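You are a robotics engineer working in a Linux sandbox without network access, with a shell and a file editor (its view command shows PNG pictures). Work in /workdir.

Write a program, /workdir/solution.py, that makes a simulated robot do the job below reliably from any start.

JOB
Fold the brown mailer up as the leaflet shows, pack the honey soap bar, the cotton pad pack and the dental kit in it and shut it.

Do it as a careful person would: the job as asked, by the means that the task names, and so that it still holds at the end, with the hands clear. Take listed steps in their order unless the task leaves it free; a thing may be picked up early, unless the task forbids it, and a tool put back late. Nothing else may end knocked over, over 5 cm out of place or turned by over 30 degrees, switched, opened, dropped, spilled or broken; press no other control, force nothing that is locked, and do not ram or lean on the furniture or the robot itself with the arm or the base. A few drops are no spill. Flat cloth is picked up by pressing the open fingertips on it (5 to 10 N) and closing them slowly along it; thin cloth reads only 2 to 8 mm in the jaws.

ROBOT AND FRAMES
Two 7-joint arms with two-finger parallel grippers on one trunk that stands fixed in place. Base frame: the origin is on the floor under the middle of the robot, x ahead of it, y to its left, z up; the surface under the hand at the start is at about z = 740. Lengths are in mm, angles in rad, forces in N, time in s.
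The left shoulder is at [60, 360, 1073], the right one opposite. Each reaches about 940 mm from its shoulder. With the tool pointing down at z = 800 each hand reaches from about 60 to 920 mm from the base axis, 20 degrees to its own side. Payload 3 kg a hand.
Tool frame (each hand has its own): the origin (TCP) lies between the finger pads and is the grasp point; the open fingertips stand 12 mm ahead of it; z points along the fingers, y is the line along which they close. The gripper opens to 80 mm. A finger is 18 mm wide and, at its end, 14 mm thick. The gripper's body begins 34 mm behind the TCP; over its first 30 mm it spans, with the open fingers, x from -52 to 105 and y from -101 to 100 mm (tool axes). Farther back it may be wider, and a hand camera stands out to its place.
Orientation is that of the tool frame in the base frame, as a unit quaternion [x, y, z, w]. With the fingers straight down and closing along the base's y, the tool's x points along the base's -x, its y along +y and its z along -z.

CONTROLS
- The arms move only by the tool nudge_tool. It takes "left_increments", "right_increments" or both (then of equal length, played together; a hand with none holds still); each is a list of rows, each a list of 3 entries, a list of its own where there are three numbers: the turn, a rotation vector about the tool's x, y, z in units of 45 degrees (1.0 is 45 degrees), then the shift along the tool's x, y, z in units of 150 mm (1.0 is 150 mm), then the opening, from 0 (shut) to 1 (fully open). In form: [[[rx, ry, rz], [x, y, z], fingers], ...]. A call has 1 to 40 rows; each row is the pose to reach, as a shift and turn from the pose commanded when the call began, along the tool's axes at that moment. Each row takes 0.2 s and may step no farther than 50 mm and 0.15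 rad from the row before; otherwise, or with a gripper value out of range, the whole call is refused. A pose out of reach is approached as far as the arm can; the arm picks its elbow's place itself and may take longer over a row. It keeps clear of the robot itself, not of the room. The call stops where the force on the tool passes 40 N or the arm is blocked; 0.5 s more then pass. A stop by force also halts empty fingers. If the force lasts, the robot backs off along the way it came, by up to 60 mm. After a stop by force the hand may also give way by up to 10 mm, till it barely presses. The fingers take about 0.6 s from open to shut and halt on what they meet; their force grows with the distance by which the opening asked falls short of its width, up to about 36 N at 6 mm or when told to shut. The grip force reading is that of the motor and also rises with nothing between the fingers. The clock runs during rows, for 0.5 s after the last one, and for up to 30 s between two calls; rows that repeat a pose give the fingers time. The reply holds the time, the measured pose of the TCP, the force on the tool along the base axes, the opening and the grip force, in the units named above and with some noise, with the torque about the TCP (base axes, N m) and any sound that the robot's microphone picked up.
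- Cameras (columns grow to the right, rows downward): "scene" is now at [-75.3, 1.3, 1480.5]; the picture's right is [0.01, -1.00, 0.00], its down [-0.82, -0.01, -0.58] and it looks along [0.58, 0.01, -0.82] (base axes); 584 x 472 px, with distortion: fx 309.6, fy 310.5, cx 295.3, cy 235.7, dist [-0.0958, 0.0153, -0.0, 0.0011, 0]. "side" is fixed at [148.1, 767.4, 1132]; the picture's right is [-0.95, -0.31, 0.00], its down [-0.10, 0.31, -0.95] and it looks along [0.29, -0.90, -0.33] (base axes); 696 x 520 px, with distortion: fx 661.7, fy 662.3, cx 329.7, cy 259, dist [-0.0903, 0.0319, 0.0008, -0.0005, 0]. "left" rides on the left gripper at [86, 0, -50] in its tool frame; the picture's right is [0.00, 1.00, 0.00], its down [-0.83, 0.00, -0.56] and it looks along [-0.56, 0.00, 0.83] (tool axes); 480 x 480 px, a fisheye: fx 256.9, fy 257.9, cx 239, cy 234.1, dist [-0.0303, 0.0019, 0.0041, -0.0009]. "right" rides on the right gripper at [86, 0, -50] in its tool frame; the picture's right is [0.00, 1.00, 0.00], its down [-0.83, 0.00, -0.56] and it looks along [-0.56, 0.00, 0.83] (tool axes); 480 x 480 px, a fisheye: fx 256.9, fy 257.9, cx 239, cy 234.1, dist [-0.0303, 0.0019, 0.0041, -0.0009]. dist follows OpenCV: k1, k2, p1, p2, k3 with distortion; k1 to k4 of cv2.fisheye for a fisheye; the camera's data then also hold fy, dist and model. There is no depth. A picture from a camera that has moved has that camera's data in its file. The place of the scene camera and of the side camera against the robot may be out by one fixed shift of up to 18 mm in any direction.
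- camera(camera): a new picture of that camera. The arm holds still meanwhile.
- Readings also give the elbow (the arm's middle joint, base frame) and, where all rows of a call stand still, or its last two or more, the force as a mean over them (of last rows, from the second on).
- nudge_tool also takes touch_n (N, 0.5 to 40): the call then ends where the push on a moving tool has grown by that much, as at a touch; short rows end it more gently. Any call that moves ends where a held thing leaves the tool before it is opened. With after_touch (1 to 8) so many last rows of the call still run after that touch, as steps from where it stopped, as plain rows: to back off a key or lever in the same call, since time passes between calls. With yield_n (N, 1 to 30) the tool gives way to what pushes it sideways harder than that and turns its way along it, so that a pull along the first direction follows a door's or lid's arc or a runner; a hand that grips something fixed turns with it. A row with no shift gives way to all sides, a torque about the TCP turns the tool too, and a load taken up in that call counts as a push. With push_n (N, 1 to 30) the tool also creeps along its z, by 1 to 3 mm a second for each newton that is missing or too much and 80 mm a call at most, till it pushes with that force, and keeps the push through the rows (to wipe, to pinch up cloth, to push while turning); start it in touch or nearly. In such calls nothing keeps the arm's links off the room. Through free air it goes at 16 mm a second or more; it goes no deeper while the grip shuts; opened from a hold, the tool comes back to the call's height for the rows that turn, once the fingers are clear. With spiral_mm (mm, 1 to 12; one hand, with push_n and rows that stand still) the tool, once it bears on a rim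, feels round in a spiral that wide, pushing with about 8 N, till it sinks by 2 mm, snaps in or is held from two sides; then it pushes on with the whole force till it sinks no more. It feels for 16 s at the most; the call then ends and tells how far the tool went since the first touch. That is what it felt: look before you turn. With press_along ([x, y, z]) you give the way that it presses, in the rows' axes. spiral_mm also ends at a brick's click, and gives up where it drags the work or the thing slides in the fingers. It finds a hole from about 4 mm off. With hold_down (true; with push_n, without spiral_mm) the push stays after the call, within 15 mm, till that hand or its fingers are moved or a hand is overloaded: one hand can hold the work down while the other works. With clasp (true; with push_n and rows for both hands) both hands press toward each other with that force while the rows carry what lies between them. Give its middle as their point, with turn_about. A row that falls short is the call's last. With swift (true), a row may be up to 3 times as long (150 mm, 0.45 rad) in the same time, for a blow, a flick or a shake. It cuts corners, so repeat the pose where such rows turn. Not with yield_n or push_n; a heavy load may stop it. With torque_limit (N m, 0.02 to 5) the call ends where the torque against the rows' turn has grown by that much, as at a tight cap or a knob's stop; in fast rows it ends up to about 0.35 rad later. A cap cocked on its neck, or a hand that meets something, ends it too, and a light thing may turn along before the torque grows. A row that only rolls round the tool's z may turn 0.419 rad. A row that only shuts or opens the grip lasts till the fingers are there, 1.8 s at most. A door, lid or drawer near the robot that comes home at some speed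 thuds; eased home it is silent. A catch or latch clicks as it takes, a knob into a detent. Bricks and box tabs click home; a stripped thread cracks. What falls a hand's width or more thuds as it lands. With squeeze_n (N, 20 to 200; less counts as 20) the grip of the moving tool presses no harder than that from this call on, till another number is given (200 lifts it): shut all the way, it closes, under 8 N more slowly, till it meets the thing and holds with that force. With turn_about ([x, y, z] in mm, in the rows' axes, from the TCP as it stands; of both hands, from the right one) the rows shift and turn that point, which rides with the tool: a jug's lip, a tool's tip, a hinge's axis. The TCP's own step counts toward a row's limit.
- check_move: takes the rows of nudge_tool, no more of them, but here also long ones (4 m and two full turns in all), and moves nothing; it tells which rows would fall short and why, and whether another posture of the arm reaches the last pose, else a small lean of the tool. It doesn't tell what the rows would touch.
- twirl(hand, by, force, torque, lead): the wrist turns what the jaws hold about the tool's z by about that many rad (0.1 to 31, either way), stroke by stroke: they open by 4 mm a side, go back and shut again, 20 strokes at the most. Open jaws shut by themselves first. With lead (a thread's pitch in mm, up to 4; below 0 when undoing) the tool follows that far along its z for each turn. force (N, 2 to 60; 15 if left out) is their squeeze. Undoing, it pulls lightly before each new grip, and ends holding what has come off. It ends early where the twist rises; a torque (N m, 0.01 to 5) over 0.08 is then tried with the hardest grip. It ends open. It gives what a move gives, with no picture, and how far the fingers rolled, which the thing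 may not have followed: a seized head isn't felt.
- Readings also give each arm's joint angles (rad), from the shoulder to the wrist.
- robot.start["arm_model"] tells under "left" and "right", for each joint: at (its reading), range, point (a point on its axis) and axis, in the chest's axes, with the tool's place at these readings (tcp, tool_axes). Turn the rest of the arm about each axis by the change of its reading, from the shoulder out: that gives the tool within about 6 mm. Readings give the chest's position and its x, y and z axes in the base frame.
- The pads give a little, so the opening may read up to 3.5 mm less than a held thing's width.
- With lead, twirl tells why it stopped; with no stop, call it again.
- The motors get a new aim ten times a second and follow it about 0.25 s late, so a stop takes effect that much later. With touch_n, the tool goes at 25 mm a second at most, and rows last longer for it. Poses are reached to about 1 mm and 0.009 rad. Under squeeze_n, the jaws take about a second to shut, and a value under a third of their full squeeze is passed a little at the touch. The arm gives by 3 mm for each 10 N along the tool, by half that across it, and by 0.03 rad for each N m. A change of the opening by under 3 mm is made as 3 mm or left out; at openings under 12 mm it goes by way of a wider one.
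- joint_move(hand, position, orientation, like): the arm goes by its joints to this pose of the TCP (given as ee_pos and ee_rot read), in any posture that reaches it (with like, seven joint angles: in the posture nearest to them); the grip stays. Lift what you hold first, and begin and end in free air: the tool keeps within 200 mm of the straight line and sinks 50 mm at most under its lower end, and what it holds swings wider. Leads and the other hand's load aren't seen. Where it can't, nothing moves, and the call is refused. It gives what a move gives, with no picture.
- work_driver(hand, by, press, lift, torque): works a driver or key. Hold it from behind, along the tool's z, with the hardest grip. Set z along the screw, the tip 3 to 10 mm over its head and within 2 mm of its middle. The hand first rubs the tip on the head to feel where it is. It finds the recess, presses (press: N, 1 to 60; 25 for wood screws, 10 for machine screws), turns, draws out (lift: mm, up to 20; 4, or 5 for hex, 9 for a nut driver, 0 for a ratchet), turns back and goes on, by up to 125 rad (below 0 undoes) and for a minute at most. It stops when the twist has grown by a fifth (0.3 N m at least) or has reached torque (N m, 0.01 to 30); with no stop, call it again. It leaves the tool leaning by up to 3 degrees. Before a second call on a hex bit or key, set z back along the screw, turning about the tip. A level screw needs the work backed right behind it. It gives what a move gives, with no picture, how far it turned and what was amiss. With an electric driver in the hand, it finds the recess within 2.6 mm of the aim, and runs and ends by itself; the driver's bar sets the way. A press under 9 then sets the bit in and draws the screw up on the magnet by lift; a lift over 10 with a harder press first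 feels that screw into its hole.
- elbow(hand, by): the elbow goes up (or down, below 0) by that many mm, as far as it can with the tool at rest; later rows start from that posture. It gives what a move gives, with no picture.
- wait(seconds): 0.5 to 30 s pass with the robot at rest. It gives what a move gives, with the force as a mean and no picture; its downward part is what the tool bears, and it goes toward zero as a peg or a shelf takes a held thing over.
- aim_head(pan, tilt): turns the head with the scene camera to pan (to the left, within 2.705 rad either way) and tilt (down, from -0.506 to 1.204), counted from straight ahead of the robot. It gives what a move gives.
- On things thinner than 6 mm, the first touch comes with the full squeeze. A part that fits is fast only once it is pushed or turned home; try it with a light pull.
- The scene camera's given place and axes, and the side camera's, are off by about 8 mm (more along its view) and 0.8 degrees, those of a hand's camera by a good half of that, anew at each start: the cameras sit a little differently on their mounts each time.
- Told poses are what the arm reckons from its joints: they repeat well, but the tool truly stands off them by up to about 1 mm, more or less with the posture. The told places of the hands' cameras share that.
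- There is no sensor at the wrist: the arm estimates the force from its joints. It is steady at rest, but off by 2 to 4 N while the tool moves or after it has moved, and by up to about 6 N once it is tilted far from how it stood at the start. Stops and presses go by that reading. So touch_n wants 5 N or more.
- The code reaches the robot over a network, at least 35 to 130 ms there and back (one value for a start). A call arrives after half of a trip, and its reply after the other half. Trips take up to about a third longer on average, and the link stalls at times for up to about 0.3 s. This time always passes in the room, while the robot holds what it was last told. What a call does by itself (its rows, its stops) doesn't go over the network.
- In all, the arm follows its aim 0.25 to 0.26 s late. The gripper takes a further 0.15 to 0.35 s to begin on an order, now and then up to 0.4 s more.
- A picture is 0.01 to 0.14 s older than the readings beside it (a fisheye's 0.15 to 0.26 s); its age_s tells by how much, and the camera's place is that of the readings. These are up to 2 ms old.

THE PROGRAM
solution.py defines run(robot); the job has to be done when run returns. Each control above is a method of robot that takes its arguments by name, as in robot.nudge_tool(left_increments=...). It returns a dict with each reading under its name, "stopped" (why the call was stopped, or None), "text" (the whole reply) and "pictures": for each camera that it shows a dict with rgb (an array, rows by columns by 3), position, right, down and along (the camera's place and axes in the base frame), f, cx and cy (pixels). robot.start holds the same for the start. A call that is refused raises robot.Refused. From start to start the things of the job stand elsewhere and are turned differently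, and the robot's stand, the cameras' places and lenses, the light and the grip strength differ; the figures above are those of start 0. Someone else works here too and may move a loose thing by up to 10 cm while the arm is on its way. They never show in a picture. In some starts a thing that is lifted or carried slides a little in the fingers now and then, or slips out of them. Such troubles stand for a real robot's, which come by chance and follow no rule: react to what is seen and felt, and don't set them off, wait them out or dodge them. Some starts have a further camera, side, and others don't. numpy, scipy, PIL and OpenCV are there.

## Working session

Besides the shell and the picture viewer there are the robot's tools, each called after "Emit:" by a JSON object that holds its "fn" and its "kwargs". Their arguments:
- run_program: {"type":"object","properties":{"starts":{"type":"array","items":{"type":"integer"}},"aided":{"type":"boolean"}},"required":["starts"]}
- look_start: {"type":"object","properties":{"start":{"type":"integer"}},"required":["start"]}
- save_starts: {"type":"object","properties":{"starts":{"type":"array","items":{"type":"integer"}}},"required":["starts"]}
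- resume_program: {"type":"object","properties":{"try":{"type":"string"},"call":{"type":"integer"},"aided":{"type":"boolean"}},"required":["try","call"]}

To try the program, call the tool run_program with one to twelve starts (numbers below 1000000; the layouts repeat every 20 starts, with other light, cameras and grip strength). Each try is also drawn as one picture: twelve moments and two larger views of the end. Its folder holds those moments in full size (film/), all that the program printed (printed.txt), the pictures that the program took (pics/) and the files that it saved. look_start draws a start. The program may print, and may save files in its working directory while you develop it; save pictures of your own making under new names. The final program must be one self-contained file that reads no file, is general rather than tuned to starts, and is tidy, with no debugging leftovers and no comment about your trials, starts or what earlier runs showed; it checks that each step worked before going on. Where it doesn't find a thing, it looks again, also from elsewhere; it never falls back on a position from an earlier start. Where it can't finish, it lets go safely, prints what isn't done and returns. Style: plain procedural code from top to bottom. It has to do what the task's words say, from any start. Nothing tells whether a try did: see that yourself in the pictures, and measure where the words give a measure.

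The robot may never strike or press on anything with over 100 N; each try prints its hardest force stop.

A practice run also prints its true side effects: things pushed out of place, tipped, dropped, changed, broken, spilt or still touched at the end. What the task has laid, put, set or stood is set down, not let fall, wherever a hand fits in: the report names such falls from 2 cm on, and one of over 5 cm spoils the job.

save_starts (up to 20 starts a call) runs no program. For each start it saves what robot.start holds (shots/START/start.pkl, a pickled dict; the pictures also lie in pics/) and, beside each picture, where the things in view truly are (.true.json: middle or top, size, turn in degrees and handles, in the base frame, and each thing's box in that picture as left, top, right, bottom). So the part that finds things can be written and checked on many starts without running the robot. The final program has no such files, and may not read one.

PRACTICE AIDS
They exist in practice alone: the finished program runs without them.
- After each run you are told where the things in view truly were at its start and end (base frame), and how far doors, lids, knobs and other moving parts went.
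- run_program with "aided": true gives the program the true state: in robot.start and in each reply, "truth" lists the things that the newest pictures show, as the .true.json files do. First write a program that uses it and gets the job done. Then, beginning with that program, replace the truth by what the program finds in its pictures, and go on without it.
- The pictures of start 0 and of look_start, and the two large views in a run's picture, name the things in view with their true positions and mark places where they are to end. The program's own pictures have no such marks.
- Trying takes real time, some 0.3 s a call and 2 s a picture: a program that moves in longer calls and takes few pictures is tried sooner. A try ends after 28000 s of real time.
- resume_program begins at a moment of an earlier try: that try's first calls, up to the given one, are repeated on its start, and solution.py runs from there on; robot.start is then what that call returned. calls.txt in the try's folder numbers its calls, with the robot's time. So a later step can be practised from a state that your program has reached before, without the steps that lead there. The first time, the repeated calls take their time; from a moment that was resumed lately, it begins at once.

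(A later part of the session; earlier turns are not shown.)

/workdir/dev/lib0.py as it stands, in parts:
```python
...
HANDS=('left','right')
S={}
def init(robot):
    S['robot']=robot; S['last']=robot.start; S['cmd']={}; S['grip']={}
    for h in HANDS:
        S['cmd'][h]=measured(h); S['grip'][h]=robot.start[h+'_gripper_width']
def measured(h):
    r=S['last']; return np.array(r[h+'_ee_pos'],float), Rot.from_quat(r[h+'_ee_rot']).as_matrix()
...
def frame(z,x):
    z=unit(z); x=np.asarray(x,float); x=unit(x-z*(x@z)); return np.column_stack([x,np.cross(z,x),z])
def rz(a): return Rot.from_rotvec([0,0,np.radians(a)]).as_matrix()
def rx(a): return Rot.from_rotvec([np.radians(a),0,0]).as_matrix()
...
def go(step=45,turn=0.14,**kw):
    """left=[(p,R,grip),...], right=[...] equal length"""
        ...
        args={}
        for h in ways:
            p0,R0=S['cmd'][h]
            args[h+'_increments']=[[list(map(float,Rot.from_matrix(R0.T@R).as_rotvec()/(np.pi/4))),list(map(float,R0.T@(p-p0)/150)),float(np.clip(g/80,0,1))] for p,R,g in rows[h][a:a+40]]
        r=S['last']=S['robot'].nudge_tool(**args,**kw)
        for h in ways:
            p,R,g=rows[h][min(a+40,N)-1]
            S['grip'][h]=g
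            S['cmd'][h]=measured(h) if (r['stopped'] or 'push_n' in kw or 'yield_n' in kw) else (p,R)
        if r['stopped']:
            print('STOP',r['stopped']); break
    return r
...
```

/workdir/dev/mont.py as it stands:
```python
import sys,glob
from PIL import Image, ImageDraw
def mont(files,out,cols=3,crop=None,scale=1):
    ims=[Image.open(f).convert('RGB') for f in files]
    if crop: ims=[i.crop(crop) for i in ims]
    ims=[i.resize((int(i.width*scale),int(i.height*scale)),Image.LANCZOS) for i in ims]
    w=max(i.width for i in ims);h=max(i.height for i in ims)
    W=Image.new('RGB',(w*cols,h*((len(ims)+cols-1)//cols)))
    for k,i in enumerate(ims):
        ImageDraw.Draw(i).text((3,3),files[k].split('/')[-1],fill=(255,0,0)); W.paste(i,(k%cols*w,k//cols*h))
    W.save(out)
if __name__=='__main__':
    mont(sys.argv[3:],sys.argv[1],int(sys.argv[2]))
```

View /workdir/pics/r.png

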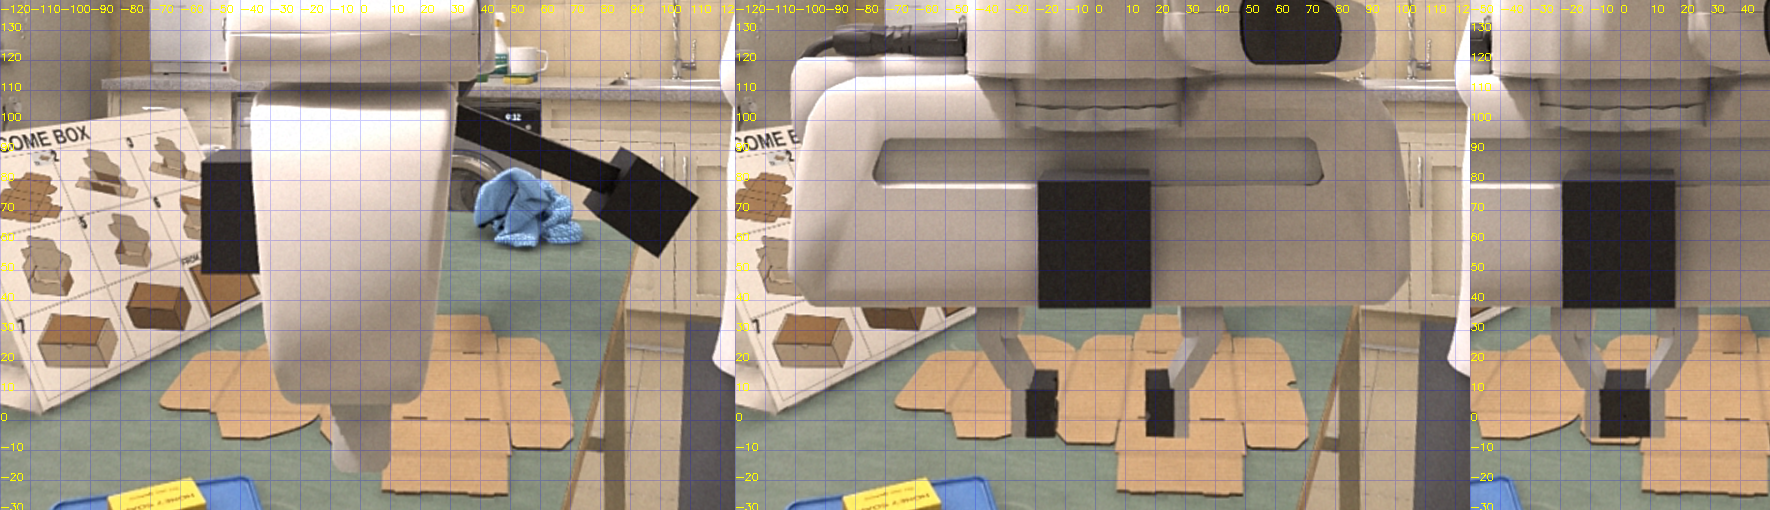

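View /workdir/pics/l.png

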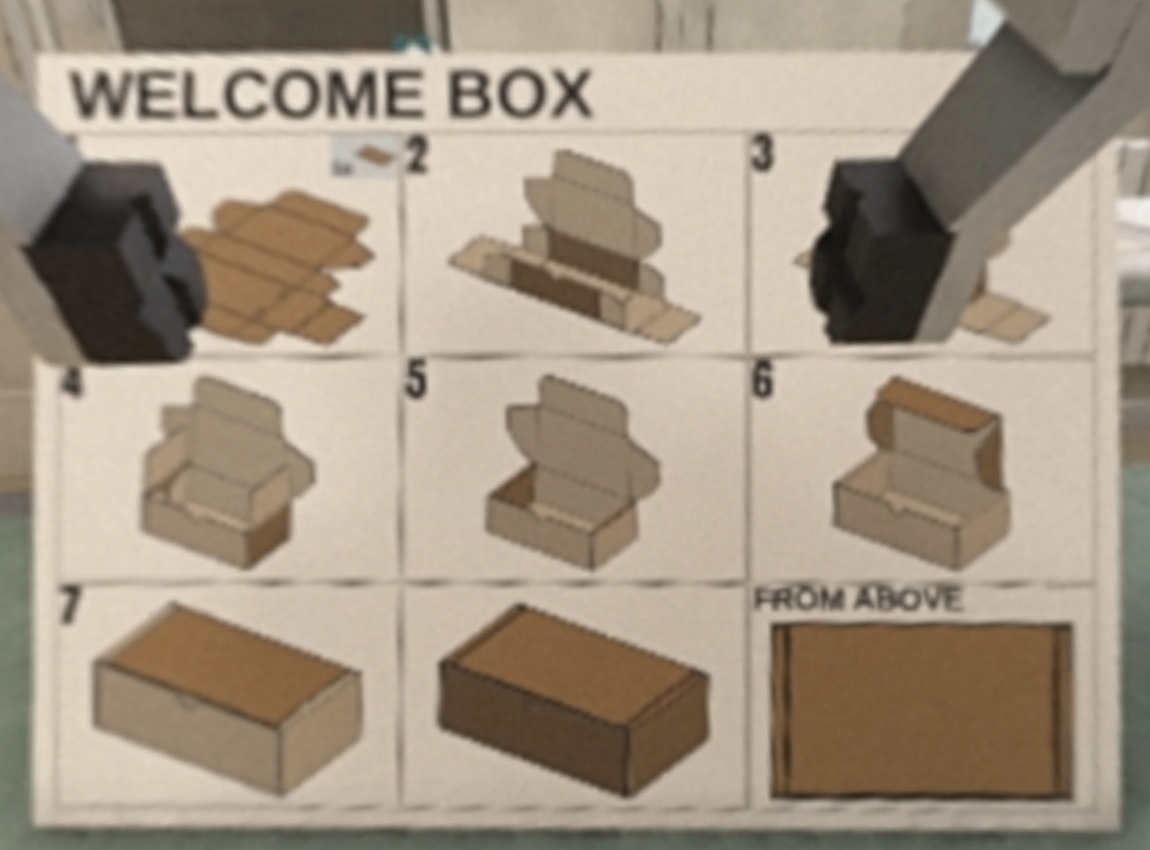

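```bash
cd /workdir
cat >> dev/lib0.py <<'E'
TR={}
SHORT={'front wall':'F','back wall':'B','lid':'L','tuck flap':'T','left front ear':'lfe','right front ear':'rfe','left back ear':'lbe','right back ear':'rbe','left outer wall':'lo','left wall top':'lt','left inner wall':'li','right outer wall':'ro','right wall top':'rt','right inner wall':'ri','left lid wing':'lw','right lid wing':'rw'}
def truth(r=None):
    r=r or S['last']; T={t['name']:t for t in r.get('truth',[])}; TR.update(T)
    s=' '.join(f"{v}={T['brown mailer '+k]['now']:.0f}" for k,v in SHORT.items() if 'brown mailer '+k in T)
    m=T.get('brown mailer')
    return s+(f" M{[int(v) for v in m['centre']]} y{m['yaw']:.0f} t{m['tilt']}" if m else '')
def pic(c):
    r=S['robot'].camera(camera=c); print('  pic',c,truth(r)); return r['pictures'][c]
def setbox(x,y,yaw):
    S['O']=np.array([x,y,740.]); S['B']=rz(yaw)
def P(p,R,g=None,tip=(0,0,12)):
    Rw=S['B']@R; return (S['O']+S['B']@np.asarray(p,float)-Rw@np.asarray(tip,float),Rw,g)
def inbox(h,tip=(0,0,12)):
    p,R=measured(h); return S['B'].T@(p+R@np.asarray(tip,float)-S['O'])
def sh(tag='',hs=HANDS):
    r=S['last']
    print(tag,*[f"|{h[0]} {inbox(h)} e{S['B'].T@(measured(h)[0]-S['cmd'][h][0])} {np.degrees(Rot.from_matrix(measured(h)[1].T@S['cmd'][h][1]).magnitude()):.1f}d F{S['B'].T@np.array(r[h+'_wrist_force'])} w{r[h+'_gripper_width']:.0f}" for h in hs],truth())
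def rel(h,d,g=None):
    p,R=S['cmd'][h]; return (p+S['B']@np.asarray(d,float),R,g)
E
cat dev/lib0.py > solution.py; cat >> solution.py <<'E'
def run(robot):
    init(robot); setbox(403.2,-194.3,-75.7)
    RR=frame([0,0,-1],[0,-1,0]); RL=rx(-20)@frame([0,0,-1],[0,-1,0])
    go(right=[P([40,-145,200],RR,0),P([40,-145,12],RR,0)]); sh('r')
    go(left=[P([20,110,250],RL,80),P([20,110,20],RL,80)]); sh('l')
    r=go(left=rel('left',[0,0,-25]),touch_n=6,step=2); sh('ltouch'); print(r['text'][:200])
    go(left=rel('left',[0,0,-3])); sh('lpress')
    go(right=rel('right',[0,0,-20]),touch_n=6,step=2); sh('rtouch')
    go(right=rel('right',[0,0,0.8])); sh('rup')
    pic('right'); pic('side')
    go(right=rel('right',[0,25,0]),touch_n=6,step=2); sh('redge')
    t0=inbox('right'); 
    for a in (5,10,20,30,45,60,75,90):
        r=65-0.8-max(0,a-45)*0.15
        go(right=P([40,t0[1]+65-r*np.cos(np.radians(a)),t0[2]+r*np.sin(np.radians(a))],RR),step=4); sh(f'a{a}')
    pic('side')
    go(right=rel('right',[0,-70,0]),step=8); sh('rel')
    S['last']=robot.wait(seconds=10); sh('wait'); pic('side'); pic('right')
E
```

```text
(no output)
```

Emit:
{"fn": "run_program", "kwargs": {"starts": [0], "aided": true}}

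```text
start 0: the program ran to its end; ended at 51 s after 23 calls; force stops 0; side effects: welcome box back is still touched; picture: runs/003_start0/film.png
truly, at the start (base frame, mm): brown mailer middle [403.0, -194.0, 741.0], turned -76.0 degrees; honey soap bar middle [544.0, 147.0, 753.0], turned 45.0 degrees; brown mailer inside top [407.0, -193.0, 743.0], turned -76.0 degrees; cotton pad pack middle [496.0, 215.0, 752.0], turned 38.0 degrees; dental kit middle [453.0, 276.0, 752.0], turned 32.0 degrees; brown mailer lid middle [576.0, -150.0, 741.0], turned to -0.0 degrees (shut 90.0, open 0.0); brown mailer right lid wing middle [604.0, -258.0, 741.0], turned to 0.0 degrees (shut 90.0, open 0.0); brown mailer tuck flap middle [658.0, -129.0, 741.0], turned to -0.0 degrees (shut 90.0, open 0.0); brown mailer back wall middle [491.0, -172.0, 741.0], turned to -0.0 degrees (shut 90.0, open 0.0); mailer leaflet middle [835.0, -217.0, 873.0], turned -96.0 degrees; brown mailer right back ear middle [519.0, -289.0, 741.0], turned to 0.0 degrees (shut 90.0, open 0.0); brown mailer left lid wing middle [549.0, -43.0, 741.0], turned to 0.0 degrees (shut 90.0, open 0.0); brown mailer left back ear middle [459.0, -56.0, 741.0], turned to 0.0 degrees (shut 90.0, open 0.0); welcome goods tray middle [500.0, 209.0, 744.0], turned 35.0 degrees; brown mailer right outer wall middle [436.0, -321.0, 741.0], turned to -0.0 degrees (shut 90.0, open 0.0); brown mailer right wall top middle [444.0, -356.0, 741.0], turned to 0.0 degrees (shut 90.0, open 0.0)
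truly, at the end (base frame, mm): brown mailer middle [403.0, -195.0, 742.0], turned -76.0 degrees; honey soap bar middle [544.0, 147.0, 753.0], turned 45.0 degrees; brown mailer inside top [407.0, -194.0, 743.0], turned -76.0 degrees; cotton pad pack middle [496.0, 215.0, 752.0], turned 38.0 degrees; dental kit middle [453.0, 276.0, 752.0], turned 32.0 degrees; brown mailer back wall middle [491.0, -173.0, 741.0], turned to -0.0 degrees (shut 90.0, open 0.0); brown mailer lid middle [576.0, -151.0, 741.0], turned to 0.0 degrees (shut 90.0, open 0.0); brown mailer right back ear middle [519.0, -290.0, 742.0], turned to 0.0 degrees (shut 90.0, open 0.0); brown mailer right lid wing middle [604.0, -258.0, 742.0], turned to 0.0 degrees (shut 90.0, open 0.0); brown mailer left back ear middle [460.0, -56.0, 742.0], turned to 0.0 degrees (shut 90.0, open 0.0); brown mailer left lid wing middle [549.0, -43.0, 742.0], turned to 0.0 degrees (shut 90.0, open 0.0); brown mailer tuck flap middle [659.0, -130.0, 742.0], turned to -0.0 degrees (shut 90.0, open 0.0); brown mailer right outer wall middle [436.0, -322.0, 741.0], turned to 0.0 degrees (shut 90.0, open 0.0); brown mailer right wall top middle [445.0, -357.0, 741.0], turned to -0.0 degrees (shut 90.0, open 0.0); brown mailer left outer wall middle [371.0, -68.0, 742.0], turned to -0.0 degrees (shut 90.0, open 0.0); brown mailer front wall middle [317.0, -217.0, 742.0], turned to -0.0 degrees (shut 90.0, open 0.0)
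truly, parts that move: brown mailer lid turns from 90 (shut) to 0 (open) degrees: -0 at the start, -0 to -0 on the way, 0 at the end; brown mailer right lid wing turns from 90 (shut) to 0 (open) degrees: 0 at the start, 0 to 0 on the way, 0 at the end; brown mailer tuck flap turns from 90 (shut) to 0 (open) degrees: -0 at the start, -0 to -0 on the way, -0 at the end; brown mailer back wall turns from 90 (shut) to 0 (open) degrees: -0 at the start, -0 to -0 on the way, -0 at the end; brown mailer right back ear turns from 90 (shut) to 0 (open) degrees: 0 at the start, 0 to 0 on the way, 0 at the end; brown mailer left lid wing turns from 90 (shut) to 0 (open) degrees: 0 at the start, 0 to 0 on the way, 0 at the end; brown mailer left back ear turns from 90 (shut) to 0 (open) degrees: 0 at the start, 0 to 0 on the way, 0 at the end; brown mailer right outer wall turns from 90 (shut) to 0 (open) degrees: -0 at the start, -0 to -0 on the way, 0 at the end
 0.2d F[ 0.6 -0.4  6.8] w80 |r [ 40.5 -98.6 399.2] e[  0.5  11.  200.5] 0.9d F[-0.6  1.5  0.4] w0 F=-0 B=-0 L=0 T=-0 lbe=0 rbe=0 lo=-0 ro=0 rt=-0 lw=0 rw=0 M[403, -195, 742] y-76 t0
a10 |l [ 20.7 110.5   5.6] e[ 0.3 -0.2  2.8] 0.2d F[ 0.8 -0.4  6.8] w80 |r [ 40.5 -98.2 404.8] e[  0.5  10.7 200.6] 0.9d F[-1.2  1.5  0.6] w0 F=-0 B=-0 L=0 T=-0 lbe=0 rbe=0 lo=-0 ro=0 rt=-0 lw=0 rw=0 M[403, -195, 742] y-76 t0
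a20 |l [ 20.7 110.5   5.6] e[ 0.3 -0.2  2.8] 0.2d F[ 0.9 -0.6  7.1] w80 |r [ 40.8 -95.3 415. ] e[  0.9  10.7 199.9] 0.8d F[-1.2  1.2  1.1] w0 F=-0 B=-0 L=0 T=-0 lbe=0 rbe=0 lo=-0 ro=0 rt=-0 lw=0 rw=0 M[403, -195, 742] y-76 t0
a30 |l [ 20.7 110.5   5.6] e[ 0.3 -0.2  2.8] 0.2d F[ 0.6 -0.6  7.2] w80 |r [ 40.5 -89.9 426. ] e[  0.6  11.3 200.8] 1.0d F[-1.1  1.2  0.5] w0 F=-0 B=-0 L=0 T=-0 lbe=0 rbe=0 lo=-0 ro=0 rt=-0 lw=0 rw=0 M[403, -195, 742] y-76 t0
a45 |l [ 20.7 110.5   5.6] e[ 0.3 -0.2  2.8] 0.2d F[ 0.9 -0.3  6.6] w80 |r [ 41.1 -79.5 438.6] e[  1.2  11.6 200.1] 1.0d F[0.5 1.  2.1] w0 F=-0 B=-0 L=0 T=-0 lbe=0 rbe=0 lo=-0 ro=0 rt=-0 lw=0 rw=0 M[403, -195, 742] y-76 t0
a60 |l [ 20.7 110.5   5.6] e[ 0.3 -0.2  2.8] 0.2d F[ 0.4 -0.4  7.1] w80 |r [ 40.8 -64.8 446.9] e[  0.9  11.8 200.1] 0.9d F[-1.   1.1  1.4] w0 F=-0 B=-0 L=0 T=-0 lbe=0 rbe=0 lo=-0 ro=0 rt=-0 lw=0 rw=0 M[403, -195, 742] y-76 t0
a75 |l [ 20.7 110.5   5.6] e[ 0.3 -0.2  2.8] 0.2d F[ 0.7 -0.7  7.2] w80 |r [ 41.  -49.6 451.3] e[  1.1  11.5 200.5] 0.9d F[-0.9  0.2  0.8] w0 F=-0 B=-0 L=0 T=-0 lbe=0 rbe=0 lo=-0 ro=0 rt=-0 lw=0 rw=0 M[403, -195, 742] y-76 t0
a90 |l [ 20.7 110.5   5.6] e[ 0.3 -0.2  2.8] 0.2d F[ 0.8 -0.6  7.2] w80 |r [ 41.  -34.2 450.7] e[  1.1  11.4 200.1] 0.9d F[-0.5  0.6  1.1] w0 F=-0 B=-0 L=0 T=-0 lbe=0 rbe=0 lo=-0 ro=0 rt=-0 lw=0 rw=0 M[403, -195, 742] y-76 t0
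  pic side F=-0 B=-0 L=0 T=-0 lbe=0 rbe=0 lo=-0 ro=0 rt=-0 lw=0 rw=0 M[403, -195, 742] y-76 t0
rel |l [ 20.7 110.5   5.6] e[ 0.3 -0.2  2.8] 0.2d F[ 1.  -0.2  6.6] w80 |r [  40.3 -104.5  450.6] e[  0.4  11.1 200. ] 0.9d F[0.7 2.6 1.8] w0 F=-0 B=-0 L=0 T=-0 lbe=0 rbe=0 lo=-0 ro=0 rt=-0 lw=0 rw=0 M[403, -195, 742] y-76 t0
wait |l [ 20.7 110.5   5.6] e[ 0.3 -0.2  2.8] 0.2d F[ 0.9 -0.3  6.9] w80 |r [  40.3 -104.4  450.5] e[  0.4  11.2 199.9] 0.9d F[0.4 2.5 1.8] w0 F=-0 B=-0 L=0 T=-0 lbe=0 rbe=0 lo=-0 ro=0 rt=-0 lw=0 rw=0 M[403, -195, 742] y-76 t0
  pic side F=-0 B=-0 L=0 T=-0 lbe=0 rbe=0 lo=-0 ro=0 rt=-0 lw=0 rw=0 M[403, -195, 742] y-76 t0
  pic right F=-0 B=-0 L=0 T=-0 lbe=0 rbe=0 lo=-0 ro=0 rt=-0 lw=0 rw=0 M[403, -195, 742] y-76 t0
```

```bash
cd /workdir; cut -c1-150 runs/003_start0/printed.txt | head -16
```

```text
r |l [-407.5  225.9  330.2] e[0.  0.1 0. ] 0.0d F[ 1.7 -0.6  1.5] w80 |r [  40.2 -137.6  201.3] e[  0.3   7.4 189.3] 0.5d F[-0.1  0.5  1.1] w0 F=0 B=-
l |l [ 19.9 109.9  19.6] e[-0.  -0.1 -0.4] 0.3d F[ 1.3 -0.5  1.5] w80 |r [  39.8 -137.5  201.7] e[ -0.1   7.5 189.7] 0.6d F[-0.7  0.5  1.7] w0 F=0 B=-
STOP stopped in row 11 (left hand): the force on the tool changed by as much as was asked; the commanded pose now lies on the row's line, as far along
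ltouch |l [ 20.4 110.6   5.8] e[0. 0. 0.] 0.0d F[ 1.6 -0.2  2.1] w80 |r [  39.8 -137.6  201.7] e[ -0.2   7.4 189.7] 0.6d F[-0.8  0.8  1.1] w0 F=0 B=-0
clock: 10.3
left_ee_pos: [519.4, -185.8, 757.1]
left_ee_rot: [-0.121, 0.978, -0.02, -0.171]
left_wrist_force: [0.2, -1.6, 2.1]
left_torque: [0.36, 0.05, 0.37]
left_gripper_width: 79.9
left_grip_force:
lpress |l [ 20.6 110.6   5.6] e[ 0.1 -0.   2.8] 0.2d F[ 0.4 -0.4  7. ] w80 |r [  39.7 -137.7  201.8] e[ -0.3   7.3 189.8] 0.6d F[-0.8  0.9  1.2] w0 F=
rtouch |l [ 20.6 110.6   5.6] e[ 0.2 -0.   2.8] 0.2d F[ 0.4 -0.5  6.8] w80 |r [  39.1 -135.1  192.5] e[ -0.8  10.  200.5] 0.9d F[-0.7  2.4  0.3] w0 F=
rup |l [ 20.6 110.5   5.6] e[ 0.2 -0.1  2.8] 0.2d F[ 0.4 -0.4  7.1] w80 |r [  39.2 -135.2  193.6] e[ -0.7   9.9 200.8] 0.9d F[-0.3  1.8  0.6] w0 F=0 B
  pic right F=0 B=-0 L=0 T=-0 lbe=0 rbe=0 lo=0 ro=0 rt=-0 lw=0 rw=0 M[404, -195, 742] y-76 t0
  pic side F=0 B=-0 L=0 T=-0 lbe=0 rbe=0 lo=0 ro=0 rt=-0 lw=0 rw=0 M[404, -195, 742] y-76 t0
```

View /workdir/runs/003_start0/film.png

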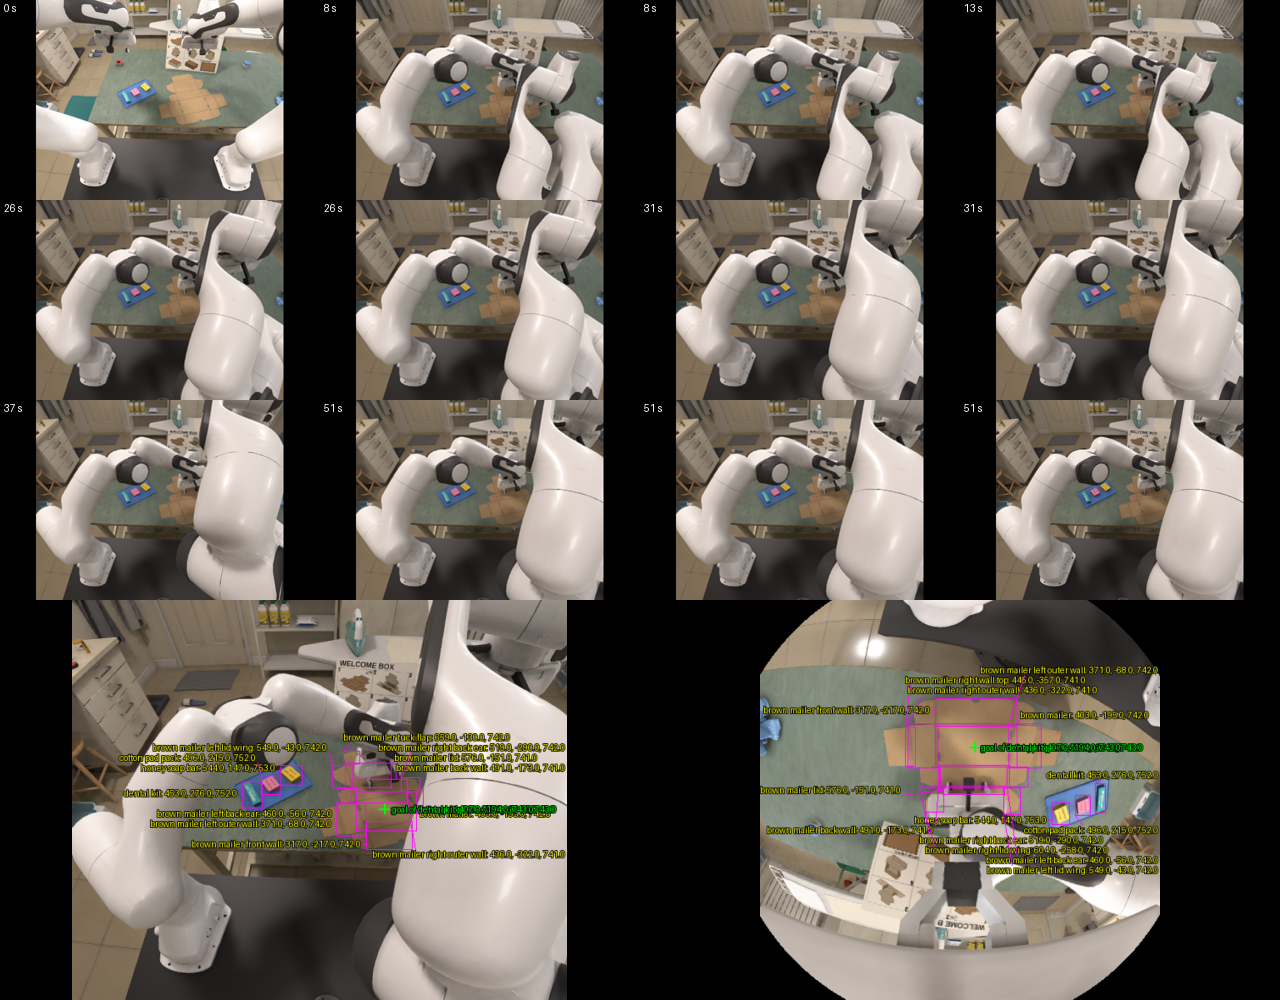

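```bash
cd /workdir; python3 - <<'E'
s=open('dev/lib0.py').read()
s=s.replace("""            S['cmd'][h]=measured(h) if (r['stopped'] or 'push_n' in kw or 'yield_n' in kw) else (p,R)
        if r['stopped']:
            print('STOP',r['stopped']); break""","""            short=np.linalg.norm(measured(h)[0]-p)>12 or Rot.from_matrix(measured(h)[1].T@R).magnitude()>0.08
            if short and not r['stopped']: print('SHORT',h,measured(h)[0]-p,Rot.from_matrix(measured(h)[1].T@R).magnitude(),r[h+'_joint angles'])
            S['cmd'][h]=measured(h) if (short or r['stopped'] or 'push_n' in kw or 'yield_n' in kw) else (p,R)
        for l in r['text'].split('\\n'):
            if not l.startswith(('clock','left_','right_','chest','head','left joints','right joints')) and l[30:90] not in S.setdefault('seen',set()):
                print('NOTE',l); S['seen'].add(l[30:90] if 'as much as' in l else 'x')
        if r['stopped']: break""")
open('dev/lib0.py','w').write(s)
E
cat dev/lib0.py > solution.py; cat >> solution.py <<'E'
def run(robot):
    init(robot); setbox(505,-161,-85.7)
    RR=frame([0,0,-1],[0,-1,0]); RL=rx(-20)@frame([0,0,-1],[0,-1,0])
    go(right=[P([40,-145,200],RR,0),P([40,-145,12],RR,0)]); sh('r')
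    go(left=[P([20,110,250],RL,80),P([20,110,20],RL,80)]); sh('l')
    r=go(left=rel('left',[0,0,-25]),touch_n=6,step=2); sh('ltouch')
    go(left=rel('left',[0,0,-5])); sh('lpress')
    go(right=rel('right',[0,0,-20]),touch_n=6,step=2); sh('rtouch')
    go(right=rel('right',[0,0,0.5])); sh('rup')
    pic('right'); pic('side')
    go(right=rel('right',[0,25,0]),touch_n=6,step=2); sh('redge')
    t0=inbox('right'); 
    for a in (0,5,10,20,30,45,60,75,90):
        r=65-1.2-max(0,a-45)*0.15
        go(right=P([40,t0[1]+65-r*np.cos(np.radians(a)),t0[2]+r*np.sin(np.radians(a))],RR),step=4); sh(f'a{a}',['right'])
    pic('side')
    go(right=rel('right',[0,-70,0]),step=8); sh('rel',['right'])
    S['last']=robot.wait(seconds=10); sh('wait',['right']); pic('side'); pic('right')
    print('.'*2500)
E
```

```text
(no output)
```

Emit:
{"fn": "run_program", "kwargs": {"starts": [18], "aided": true}}

```text
start 18: the program ran to its end; ended at 40 s after 23 calls; force stops 0; side effects: none; picture: runs/004_start18/film.png
truly, at the start (base frame, mm): brown mailer middle [505.0, -161.0, 741.0], turned -86.0 degrees; honey soap bar middle [500.0, 195.0, 753.0], turned -99.0 degrees; brown mailer inside top [509.0, -160.0, 743.0], turned -86.0 degrees; cotton pad pack middle [578.0, 167.0, 752.0], turned -106.0 degrees; dental kit middle [648.0, 143.0, 752.0], turned -112.0 degrees; brown mailer right back ear middle [603.0, -274.0, 741.0], turned to 0.0 degrees (shut 90.0, open 0.0); brown mailer right outer wall middle [515.0, -291.0, 741.0], turned to -0.0 degrees (shut 90.0, open 0.0); brown mailer right wall top middle [518.0, -327.0, 741.0], turned to 0.0 degrees (shut 90.0, open 0.0); brown mailer back wall middle [595.0, -154.0, 741.0], turned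 to -0.0 degrees (shut 90.0, open 0.0); brown mailer right inner wall middle [520.0, -362.0, 741.0], turned to 0.0 degrees (shut 90.0, open 0.0); brown mailer right lid wing middle [692.0, -258.0, 741.0], turned to 0.0 degrees (shut 90.0, open 0.0); brown mailer right front ear middle [426.0, -288.0, 741.0], turned to -0.0 degrees (shut 90.0, open 0.0); welcome goods tray middle [571.0, 170.0, 744.0], turned -109.0 degrees; brown mailer lid middle [683.0, -147.0, 741.0], turned to -0.0 degrees (shut 90.0, open 0.0); brown mailer front wall middle [415.0, -168.0, 741.0], turned to 0.0 degrees (shut 90.0, open 0.0); brown mailer left back ear middle [584.0, -34.0, 741.0], turned to 0.0 degrees (shut 90.0, open 0.0)
truly, at the end (base frame, mm): brown mailer middle [517.0, -159.0, 742.0], turned -85.0 degrees; honey soap bar middle [500.0, 195.0, 753.0], turned -99.0 degrees; brown mailer inside top [521.0, -159.0, 743.0], turned -85.0 degrees; cotton pad pack middle [578.0, 167.0, 752.0], turned -106.0 degrees; dental kit middle [648.0, 143.0, 752.0], turned -112.0 degrees; brown mailer front wall middle [428.0, -167.0, 742.0], turned to -0.0 degrees (shut 90.0, open 0.0); brown mailer right front ear middle [439.0, -287.0, 742.0], turned to 0.0 degrees (shut 90.0, open 0.0); brown mailer right outer wall middle [529.0, -290.0, 742.0], turned to -0.0 degrees (shut 90.0, open 0.0); brown mailer left front ear middle [418.0, -47.0, 742.0], turned to 0.0 degrees (shut 90.0, open 0.0); brown mailer right wall top middle [532.0, -325.0, 742.0], turned to -0.0 degrees (shut 90.0, open 0.0); brown mailer right inner wall middle [535.0, -360.0, 742.0], turned to -0.0 degrees (shut 90.0, open 0.0); brown mailer left outer wall middle [506.0, -29.0, 742.0], turned to 0.0 degrees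 (shut 90.0, open 0.0); brown mailer back wall middle [607.0, -151.0, 742.0], turned to -0.0 degrees (shut 90.0, open 0.0); brown mailer lid middle [695.0, -143.0, 742.0], turned to 0.0 degrees (shut 90.0, open 0.0); brown mailer right back ear middle [616.0, -271.0, 742.0], turned to 0.0 degrees (shut 90.0, open 0.0); brown mailer left back ear middle [595.0, -31.0, 742.0], turned to 0.0 degrees (shut 90.0, open 0.0)
truly, parts that move: brown mailer right back ear turns from 90 (shut) to 0 (open) degrees: 0 at the start, 0 to 0 on the way, 0 at the end; brown mailer right outer wall turns from 90 (shut) to 0 (open) degrees: -0 at the start, -0 to -0 on the way, -0 at the end; brown mailer right wall top turns from 90 (shut) to 0 (open) degrees: 0 at the start, 0 to 0 on the way, -0 at the end; brown mailer back wall turns from 90 (shut) to 0 (open) degrees: -0 at the start, -0 to -0 on the way, -0 at the end; brown mailer right inner wall turns from 90 (shut) to 0 (open) degrees: 0 at the start, 0 to 0 on the way, -0 at the end; brown mailer right lid wing turns from 90 (shut) to 0 (open) degrees: 0 at the start, 0 to 0 on the way, 0 at the end; brown mailer right front ear turns from 90 (shut) to 0 (open) degrees: -0 at the start, -0 to -0 on the way, 0 at the end; brown mailer lid turns from 90 (shut) to 0 (open) degrees: -0 at the start, -0 to -0 on the way, 0 at the end
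................................................................................................................................................................................................................................................................................................................................................................................................................................................................................................................................................................................................................................................................................................................................................................................................................................................................................................................................................................................................................................................................................................................................................................................................................................................................................................................................................................................................................................................................................................................................................................................................................................................................................................................................................................................................................................................................................................................................................................................................................................................................................................................................................................................................................................................................................................................................................................................................................................................................................................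...................................................................................................
```

```bash
cd /workdir; cat > dev/last.sh <<'E'
#!/bin/bash
d=$(ls -d /workdir/runs/*/ | sort | tail -${1:-1} | head -1); echo $d; grep -v '^\.\.\.\.' $d/printed.txt | sed -E 's/ [a-zA-Z]+=-?0\b//g; s/ +/ /g; s/\[ /[/g'
E
chmod +x dev/last.sh; dev/last.sh
```

```text
/workdir/runs/004_start18/
r |l [-346.8 93.1 267.1] e[-0.4 0.1 -0.1] 0.0d F[1.6 1.2 -1.5] w80 |r [40.4 -145.5 11.7] e[0.4 -0.4 -0.3] 0.2d F[-0.6 -0.8 1.5] w0 M[505, -161, 741] y-86 t0
SHORT left [-5.1 36.8 232.3] 0.039351397052345326 [0.593, 1.079, 0.232, 0.538, 0.017, 1.758, 0.792]
NOTE left hand out of reach, approached as far as the arm can: row 9 (row 9: the arm is stretched; short by 37.0 mm and 0.035 rad)
l |l [-17.1 108.1 252.2] e[0. 0. 0.] 0.0d F[0.5 0.1 -3.6] w80 |r [40.7 -145.4 11.8] e[0.7 -0.4 -0.2] 0.1d F[0.5 -2. 1.4] w0 M[505, -161, 741] y-86 t0
ltouch |l [-17.4 107.8 227.3] e[-0.3 -0.3 0.1] 0.0d F[1.7 2.9 -1.1] w80 |r [40.6 -145.4 11.8] e[0.6 -0.4 -0.2] 0.1d F[0.5 -2.1 1.5] w0 M[505, -161, 741] y-86 t0
lpress |l [-17.4 107.8 222.1] e[-0.3 -0.3 -0.1] 0.0d F[1.8 2.1 -1. ] w80 |r [40.6 -145.4 11.8] e[0.6 -0.4 -0.2] 0.1d F[0.4 -2.1 1.5] w0 M[505, -161, 741] y-86 t0
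NOTE stopped in row 8 (right hand): the force on the tool changed by as much as was asked; the commanded pose now lies on the row's line, as far along as the tool got
rtouch |l [-17.4 107.7 222. ] e[-0.3 -0.4 -0.2] 0.0d F[2.1 2.1 -0.8] w80 |r [40.4 -144.4 0.2] e[0. 0. 0.] 0.0d F[1.4 -0.7 2.4] w0 M[505, -161, 741] y-86 t0
rup |l [-17.4 107.7 222. ] e[-0.3 -0.4 -0.2] 0.0d F[2. 2.1 -0.8] w80 |r [40.3 -144.4 0.3] e[-0.1 0. -0.4] 0.0d F[0.7 -0.7 0.8] w0 M[505, -161, 741] y-86 t0
 pic right M[505, -161, 741] y-86 t0
 pic side M[505, -161, 741] y-86 t0
redge |l [-17.4 107.6 221.9] e[-0.3 -0.5 -0.3] 0.0d F[2.1 2.2 -0.8] w80 |r [39.8 -119.6 0.6] e[-0.5 -0.2 -0.1] 0.0d F[-0.8 -1.3 -1.1] w0 M[516, -159, 742] y-85 t0
a0 |r [40.2 -118.8 0.8] e[0.2 -0.4 0.2] 0.1d F[-1.2 -1.3 -1.4] w0 M[517, -159, 742] y-85 t0
a5 |r [40.5 -118.7 6.5] e[0.5 -0.5 0.3] 0.1d F[-0.7 0.1 -2.1] w0 M[517, -159, 742] y-85 t0
a10 |r [40.4 -117.9 11.3] e[0.4 -0.4 -0.4] 0.1d F[0. 0.5 -1.2] w0 M[517, -159, 742] y-85 t0
a20 |r [40.1 -115.6 22.6] e[0.1 -1.1 0.2] 0.1d F[0.6 -0.9 -0.1] w0 M[517, -159, 742] y-85 t0
a30 |r [39.8 -111. 32.8] e[-0.2 -1.1 0.3] 0.1d F[0.6 -0.9 0.8] w0 M[517, -159, 742] y-85 t0
a45 |r [40.1 -100.4 45.1] e[0.1 -0.7 -0.6] 0.1d F[-0.7 -1.2 0.2] w0 M[517, -159, 742] y-85 t0
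a60 |r [40. -86.1 54.2] e[0.1 -0.7 0.3] 0.1d F[0.4 -2.3 -0.1] w0 M[517, -159, 742] y-85 t0
a75 |r [40. -71. 57.7] e[-0. -1. -0.2] 0.1d F[0.2 -0.4 0.4] w0 M[517, -159, 742] y-85 t0
a90 |r [39.9 -55.5 57.5] e[-0. -0.8 -0.2] 0.1d F[0.8 -0.7 0.8] w0 M[517, -159, 742] y-85 t0
 pic side M[517, -159, 742] y-85 t0
rel |r [40. -125.4 57.2] e[0. -0.8 -0.5] 0.2d F[-0.6 -0.5 0.2] w0 M[517, -159, 742] y-85 t0
wait |r [40. -125.4 57.1] e[0. -0.7 -0.6] 0.1d F[-0.5 -0.4 0.1] w0 M[517, -159, 742] y-85 t0
 pic side M[517, -159, 742] y-85 t0
 pic right M[517, -159, 742] y-85 t0
```

```bash
cd /workdir; cat >> dev/lib0.py <<'E'
def run(robot):
    import sys, traceback
    init(robot); out=sys.stdout; sys.stdout=open('log.txt','w')
    try: main(robot)
    except Exception: print(traceback.format_exc()[-900:])
    sys.stdout.close(); sys.stdout=out
E
sed -i 's#\$d/printed.txt#$(find $d -name log.txt)#' dev/last.sh
cat dev/lib0.py > solution.py; cat >> solution.py <<'E'
def main(robot):
    setbox(471,-48,-88.4)
    RR=frame([0,0,-1],[0,-1,0]); RL=frame([0,0,-1],[0,1,0])
    go(right=[P([20,-145,150],RR,0),P([20,-145,12],RR,0)]); sh('r')
    go(left=[P([-200,110,200],rz(-90)@RR,80),P([0,110,150],RL,80),P([0,110,20],RL,80)]); sh('l')
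    r=go(left=rel('left',[0,0,-25]),touch_n=6,step=2); sh('ltouch')
    go(left=rel('left',[0,0,-6])); sh('lpress')
    go(right=rel('right',[0,0,-20]),touch_n=6,step=2); sh('rtouch')
    go(right=rel('right',[0,0,0.5])); sh('rup')
    pic('right'); pic('side')
    go(right=rel('right',[0,25,0]),touch_n=6,step=2); sh('redge')
    t0=inbox('right'); 
    for a in (0,5,10,20,30,45,60,75,90):
        r=65-1.5-max(0,a-45)*0.15
        go(right=P([20,t0[1]+65-r*np.cos(np.radians(a)),t0[2]+r*np.sin(np.radians(a))],RR),step=4); sh(f'a{a}',['right'])
    pic('side')
    go(right=rel('right',[0,-70,0]),step=8); sh('rel',['right'])
    S['last']=robot.wait(seconds=10); sh('wait',['right']); pic('side'); pic('right')
E
```

```text
(no output)
```

Emit:
{"fn": "run_program", "kwargs": {"starts": [10], "aided": true}}

```text
start 10: the program ran to its end; ended at 41 s after 23 calls; force stops 1, the hardest at 40 N; side effects: welcome box back is still touched; picture: runs/005_start10/film.png
truly, at the start (base frame, mm): brown mailer middle [471.0, -48.0, 741.0], turned -88.0 degrees; honey soap bar middle [558.0, 297.0, 753.0], turned 99.0 degrees; brown mailer inside top [475.0, -48.0, 743.0], turned -88.0 degrees; cotton pad pack middle [475.0, 299.0, 752.0], turned 92.0 degrees; dental kit middle [401.0, 301.0, 752.0], turned 86.0 degrees; welcome goods tray middle [483.0, 299.0, 744.0], turned 89.0 degrees; brown mailer left inner wall middle [466.0, 154.0, 741.0], turned to 0.0 degrees (shut 90.0, open 0.0); brown mailer left wall top middle [467.0, 119.0, 741.0], turned to 0.0 degrees (shut 90.0, open 0.0); brown mailer right lid wing middle [653.0, -154.0, 741.0], turned to 0.0 degrees (shut 90.0, open 0.0); mailer leaflet middle [913.0, -124.0,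 873.0], turned -74.0 degrees; brown mailer lid middle [650.0, -43.0, 741.0], turned to -0.0 degrees (shut 90.0, open 0.0); brown mailer tuck flap middle [734.0, -41.0, 741.0], turned to -0.0 degrees (shut 90.0, open 0.0); brown mailer right back ear middle [563.0, -166.0, 741.0], turned to 0.0 degrees (shut 90.0, open 0.0); brown mailer left outer wall middle [468.0, 83.0, 741.0], turned to -0.0 degrees (shut 90.0, open 0.0); brown mailer back wall middle [561.0, -45.0, 741.0], turned to -0.0 degrees (shut 90.0, open 0.0); brown mailer left front ear middle [379.0, 70.0, 741.0], turned to -0.0 degrees (shut 90.0, open 0.0)
truly, at the end (base frame, mm): brown mailer middle [472.0, -48.0, 742.0], turned -88.0 degrees; honey soap bar middle [558.0, 297.0, 753.0], turned 99.0 degrees; brown mailer inside top [476.0, -48.0, 743.0], turned -88.0 degrees; cotton pad pack middle [475.0, 299.0, 752.0], turned 92.0 degrees; dental kit middle [401.0, 301.0, 752.0], turned 86.0 degrees; brown mailer back wall middle [562.0, -46.0, 742.0], turned to -0.0 degrees (shut 90.0, open 0.0); brown mailer lid middle [650.0, -44.0, 742.0], turned to 0.0 degrees (shut 90.0, open 0.0); brown mailer front wall middle [382.0, -51.0, 741.0], turned to 0.0 degrees (shut 90.0, open 0.0); brown mailer right back ear middle [564.0, -166.0, 742.0], turned to 0.0 degrees (shut 90.0, open 0.0); brown mailer left back ear middle [557.0, 75.0, 742.0], turned to 0.0 degrees (shut 90.0, open 0.0); brown mailer right lid wing middle [654.0, -155.0, 742.0], turned to 0.0 degrees (shut 90.0, open 0.0); brown mailer left lid wing middle [648.0, 68.0, 742.0], turned to 0.0 degrees (shut 90.0, open 0.0); brown mailer right front ear middle [387.0, -171.0, 742.0], turned to 0.0 degrees (shut 90.0, open 0.0);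 brown mailer tuck flap middle [735.0, -41.0, 742.0], turned to -0.0 degrees (shut 90.0, open 0.0); brown mailer right outer wall middle [476.0, -179.0, 742.0], turned to 0.0 degrees (shut 90.0, open 0.0); brown mailer left outer wall middle [469.0, 83.0, 742.0], turned to 0.0 degrees (shut 90.0, open 0.0)
truly, parts that move: brown mailer left inner wall turns from 90 (shut) to 0 (open) degrees: 0 at the start, 0 to 0 on the way, 0 at the end; brown mailer left wall top turns from 90 (shut) to 0 (open) degrees: 0 at the start, 0 to 0 on the way, 0 at the end; brown mailer right lid wing turns from 90 (shut) to 0 (open) degrees: 0 at the start, 0 to 0 on the way, 0 at the end; brown mailer lid turns from 90 (shut) to 0 (open) degrees: -0 at the start, -0 to -0 on the way, 0 at the end; brown mailer tuck flap turns from 90 (shut) to 0 (open) degrees: -0 at the start, -0 to -0 on the way, -0 at the end; brown mailer right back ear turns from 90 (shut) to 0 (open) degrees: 0 at the start, 0 to 0 on the way, 0 at the end; brown mailer left outer wall turns from 90 (shut) to 0 (open) degrees: -0 at the start, -0 to -0 on the way, 0 at the end; brown mailer back wall turns from 90 (shut) to 0 (open) degrees: -0 at the start, -0 to -0 on the way, -0 at the end
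```

```bash
cd /workdir; dev/last.sh
```

```text
/workdir/runs/005_start10/
r |l [-401.4 -31. 230.1] e[0.1 -0. 0.1] 0.0d F[-0.2 0. -0.7] w80 |r [20.3 -145.4 11.9] e[0.3 -0.3 -0.1] 0.3d F[-0.5 0.5 -1.4] w0 M[471, -48, 741] y-88 t0
l |l [0. 109.7 19.5] e[0.1 -0.3 -0.5] 0.3d F[-0.9 0.3 -1.9] w80 |r [20.3 -144.8 11.6] e[0.3 0.2 -0.4] 0.2d F[0.8 3.1 -0.6] w0 M[471, -48, 741] y-88 t0
NOTE stopped in row 11 (left hand): the force on the tool changed by as much as was asked; the commanded pose now lies on the row's line, as far along as the tool got
ltouch |l [1. 110.2 3.5] e[0. 0. 0.] 0.0d F[0.1 -0. 0.2] w80 |r [20.2 -145. 11.7] e[0.2 -0. -0.3] 0.2d F[0.8 3.2 -0.9] w0 M[471, -48, 742] y-88 t0
lpress |l [0.7 110.2 3.3] e[-0.3 0. 5.8] 0.3d F[-1.5 -3.2 11.5] w80 |r [20.2 -145.2 11.8] e[0.2 -0.2 -0.2] 0.2d F[0.7 3.2 -0.9] w0 M[471, -48, 742] y-88 t0
NOTE stops so far: 1, the hardest at 40 N
NOTE stopped in row 8 (right hand): the force on the tool passed its limit at 40 N (the readings are from after the stop); the commanded pose is now the measured one
rtouch |l [0.6 110.2 3.5] e[-0.4 0. 6. ] 0.0d F[-0.4 -0.3 0.1] w80 |r [19.6 -144.9 0.6] e[0. 0. 0.] 0.0d F[0.5 -0. 0.3] w0 M[471, -48, 742] y-88 t0
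NOTE stops so far: 1, the hardest at 40 N
rup |l [0.7 110.2 3.5] e[-0.3 0. 6. ] 0.0d F[-0.7 -0.3 0.5] w80 |r [19.4 -144.9 0.4] e[-0.2 0. -0.7] 0.0d F[1.3 0.8 0.1] w0 M[471, -48, 742] y-88 t0
 pic right M[471, -48, 742] y-88 t0
 pic side M[471, -48, 742] y-88 t0
NOTE stops so far: 1, the hardest at 40 N
redge |l [0.8 110.2 3.5] e[-0.2 0. 6. ] 0.0d F[-0.2 -0.3 0.3] w80 |r [19.5 -140.8 0.5] e[0. 0. 0.] 0.0d F[-0.6 1.3 -0.7] w0 M[471, -48, 742] y-88 t0
NOTE stops so far: 1, the hardest at 40 N
a0 |r [20.2 -139.3 0.5] e[0.2 -0. 0. ] 0.0d F[-1. -0.2 1. ] w0 M[471, -48, 742] y-88 t0
NOTE stops so far: 1, the hardest at 40 N
a5 |r [19.7 -139. 6.7] e[-0.3 0.1 0.7] 0.0d F[-0.5 3.1 -1.8] w0 M[472, -48, 742] y-88 t0
NOTE stops so far: 1, the hardest at 40 N
a10 |r [20.3 -138.1 11.8] e[0.3 0.2 0.3] 0.1d F[0.7 0.5 -1.4] w0 M[472, -48, 742] y-88 t0
NOTE stops so far: 1, the hardest at 40 N
a20 |r [20.4 -135.3 21.9] e[0.3 0.1 -0.3] 0.1d F[0.7 1.9 -2.2] w0 M[472, -48, 742] y-88 t0
NOTE stops so far: 1, the hardest at 40 N
a30 |r [20.6 -130.7 32.4] e[0.6 0.1 0.1] 0.2d F[-0.8 0.9 -0.7] w0 M[472, -48, 742] y-88 t0
NOTE stops so far: 1, the hardest at 40 N
a45 |r [20.1 -120.1 46. ] e[0.1 0.6 0.6] 0.0d F[0.2 -1.4 -0.6] w0 M[472, -48, 742] y-88 t0
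NOTE stops so far: 1, the hardest at 40 N
a60 |r [19.8 -106.2 54.4] e[-0.2 0.2 0.9] 0.0d F[-0.3 0.9 -1.4] w0 M[472, -48, 742] y-88 t0
NOTE stops so far: 1, the hardest at 40 N
a75 |r [20.3 -92.8 57.1] e[0.3 -1.7 -0.4] 0.1d F[-0.3 0.9 -1.5] w0 M[472, -48, 742] y-88 t0
SHORT right [-17. -0.8 -0. ] 0.0020011317577211902 [0.419, 0.248, 0.272, 2.613, -0.229, 0.298, 0.874]
NOTE right hand out of reach, approached as far as the arm can: row 1 (row 1: the arm would meet the other arm; short by 4.0 mm and 0.0 rad)
NOTE stops so far: 1, the hardest at 40 N
a90 |r [20.3 -92.8 57.2] e[0. 0. 0.] 0.0d F[-0.3 1. -1.4] w0 M[472, -48, 742] y-88 t0
 pic side M[472, -48, 742] y-88 t0
NOTE stops so far: 1, the hardest at 40 N
rel |r [20.5 -162.8 57.8] e[0.1 -0. 0.6] 0.1d F[-1.5 2.9 0.5] w0 M[472, -48, 742] y-88 t0
wait |r [20.6 -162.7 57.6] e[0.2 0.1 0.4] 0.0d F[-1.4 2.9 0.5] w0 M[472, -48, 742] y-88 t0
 pic side M[472, -48, 742] y-88 t0
 pic right M[472, -48, 742] y-88 t0
```

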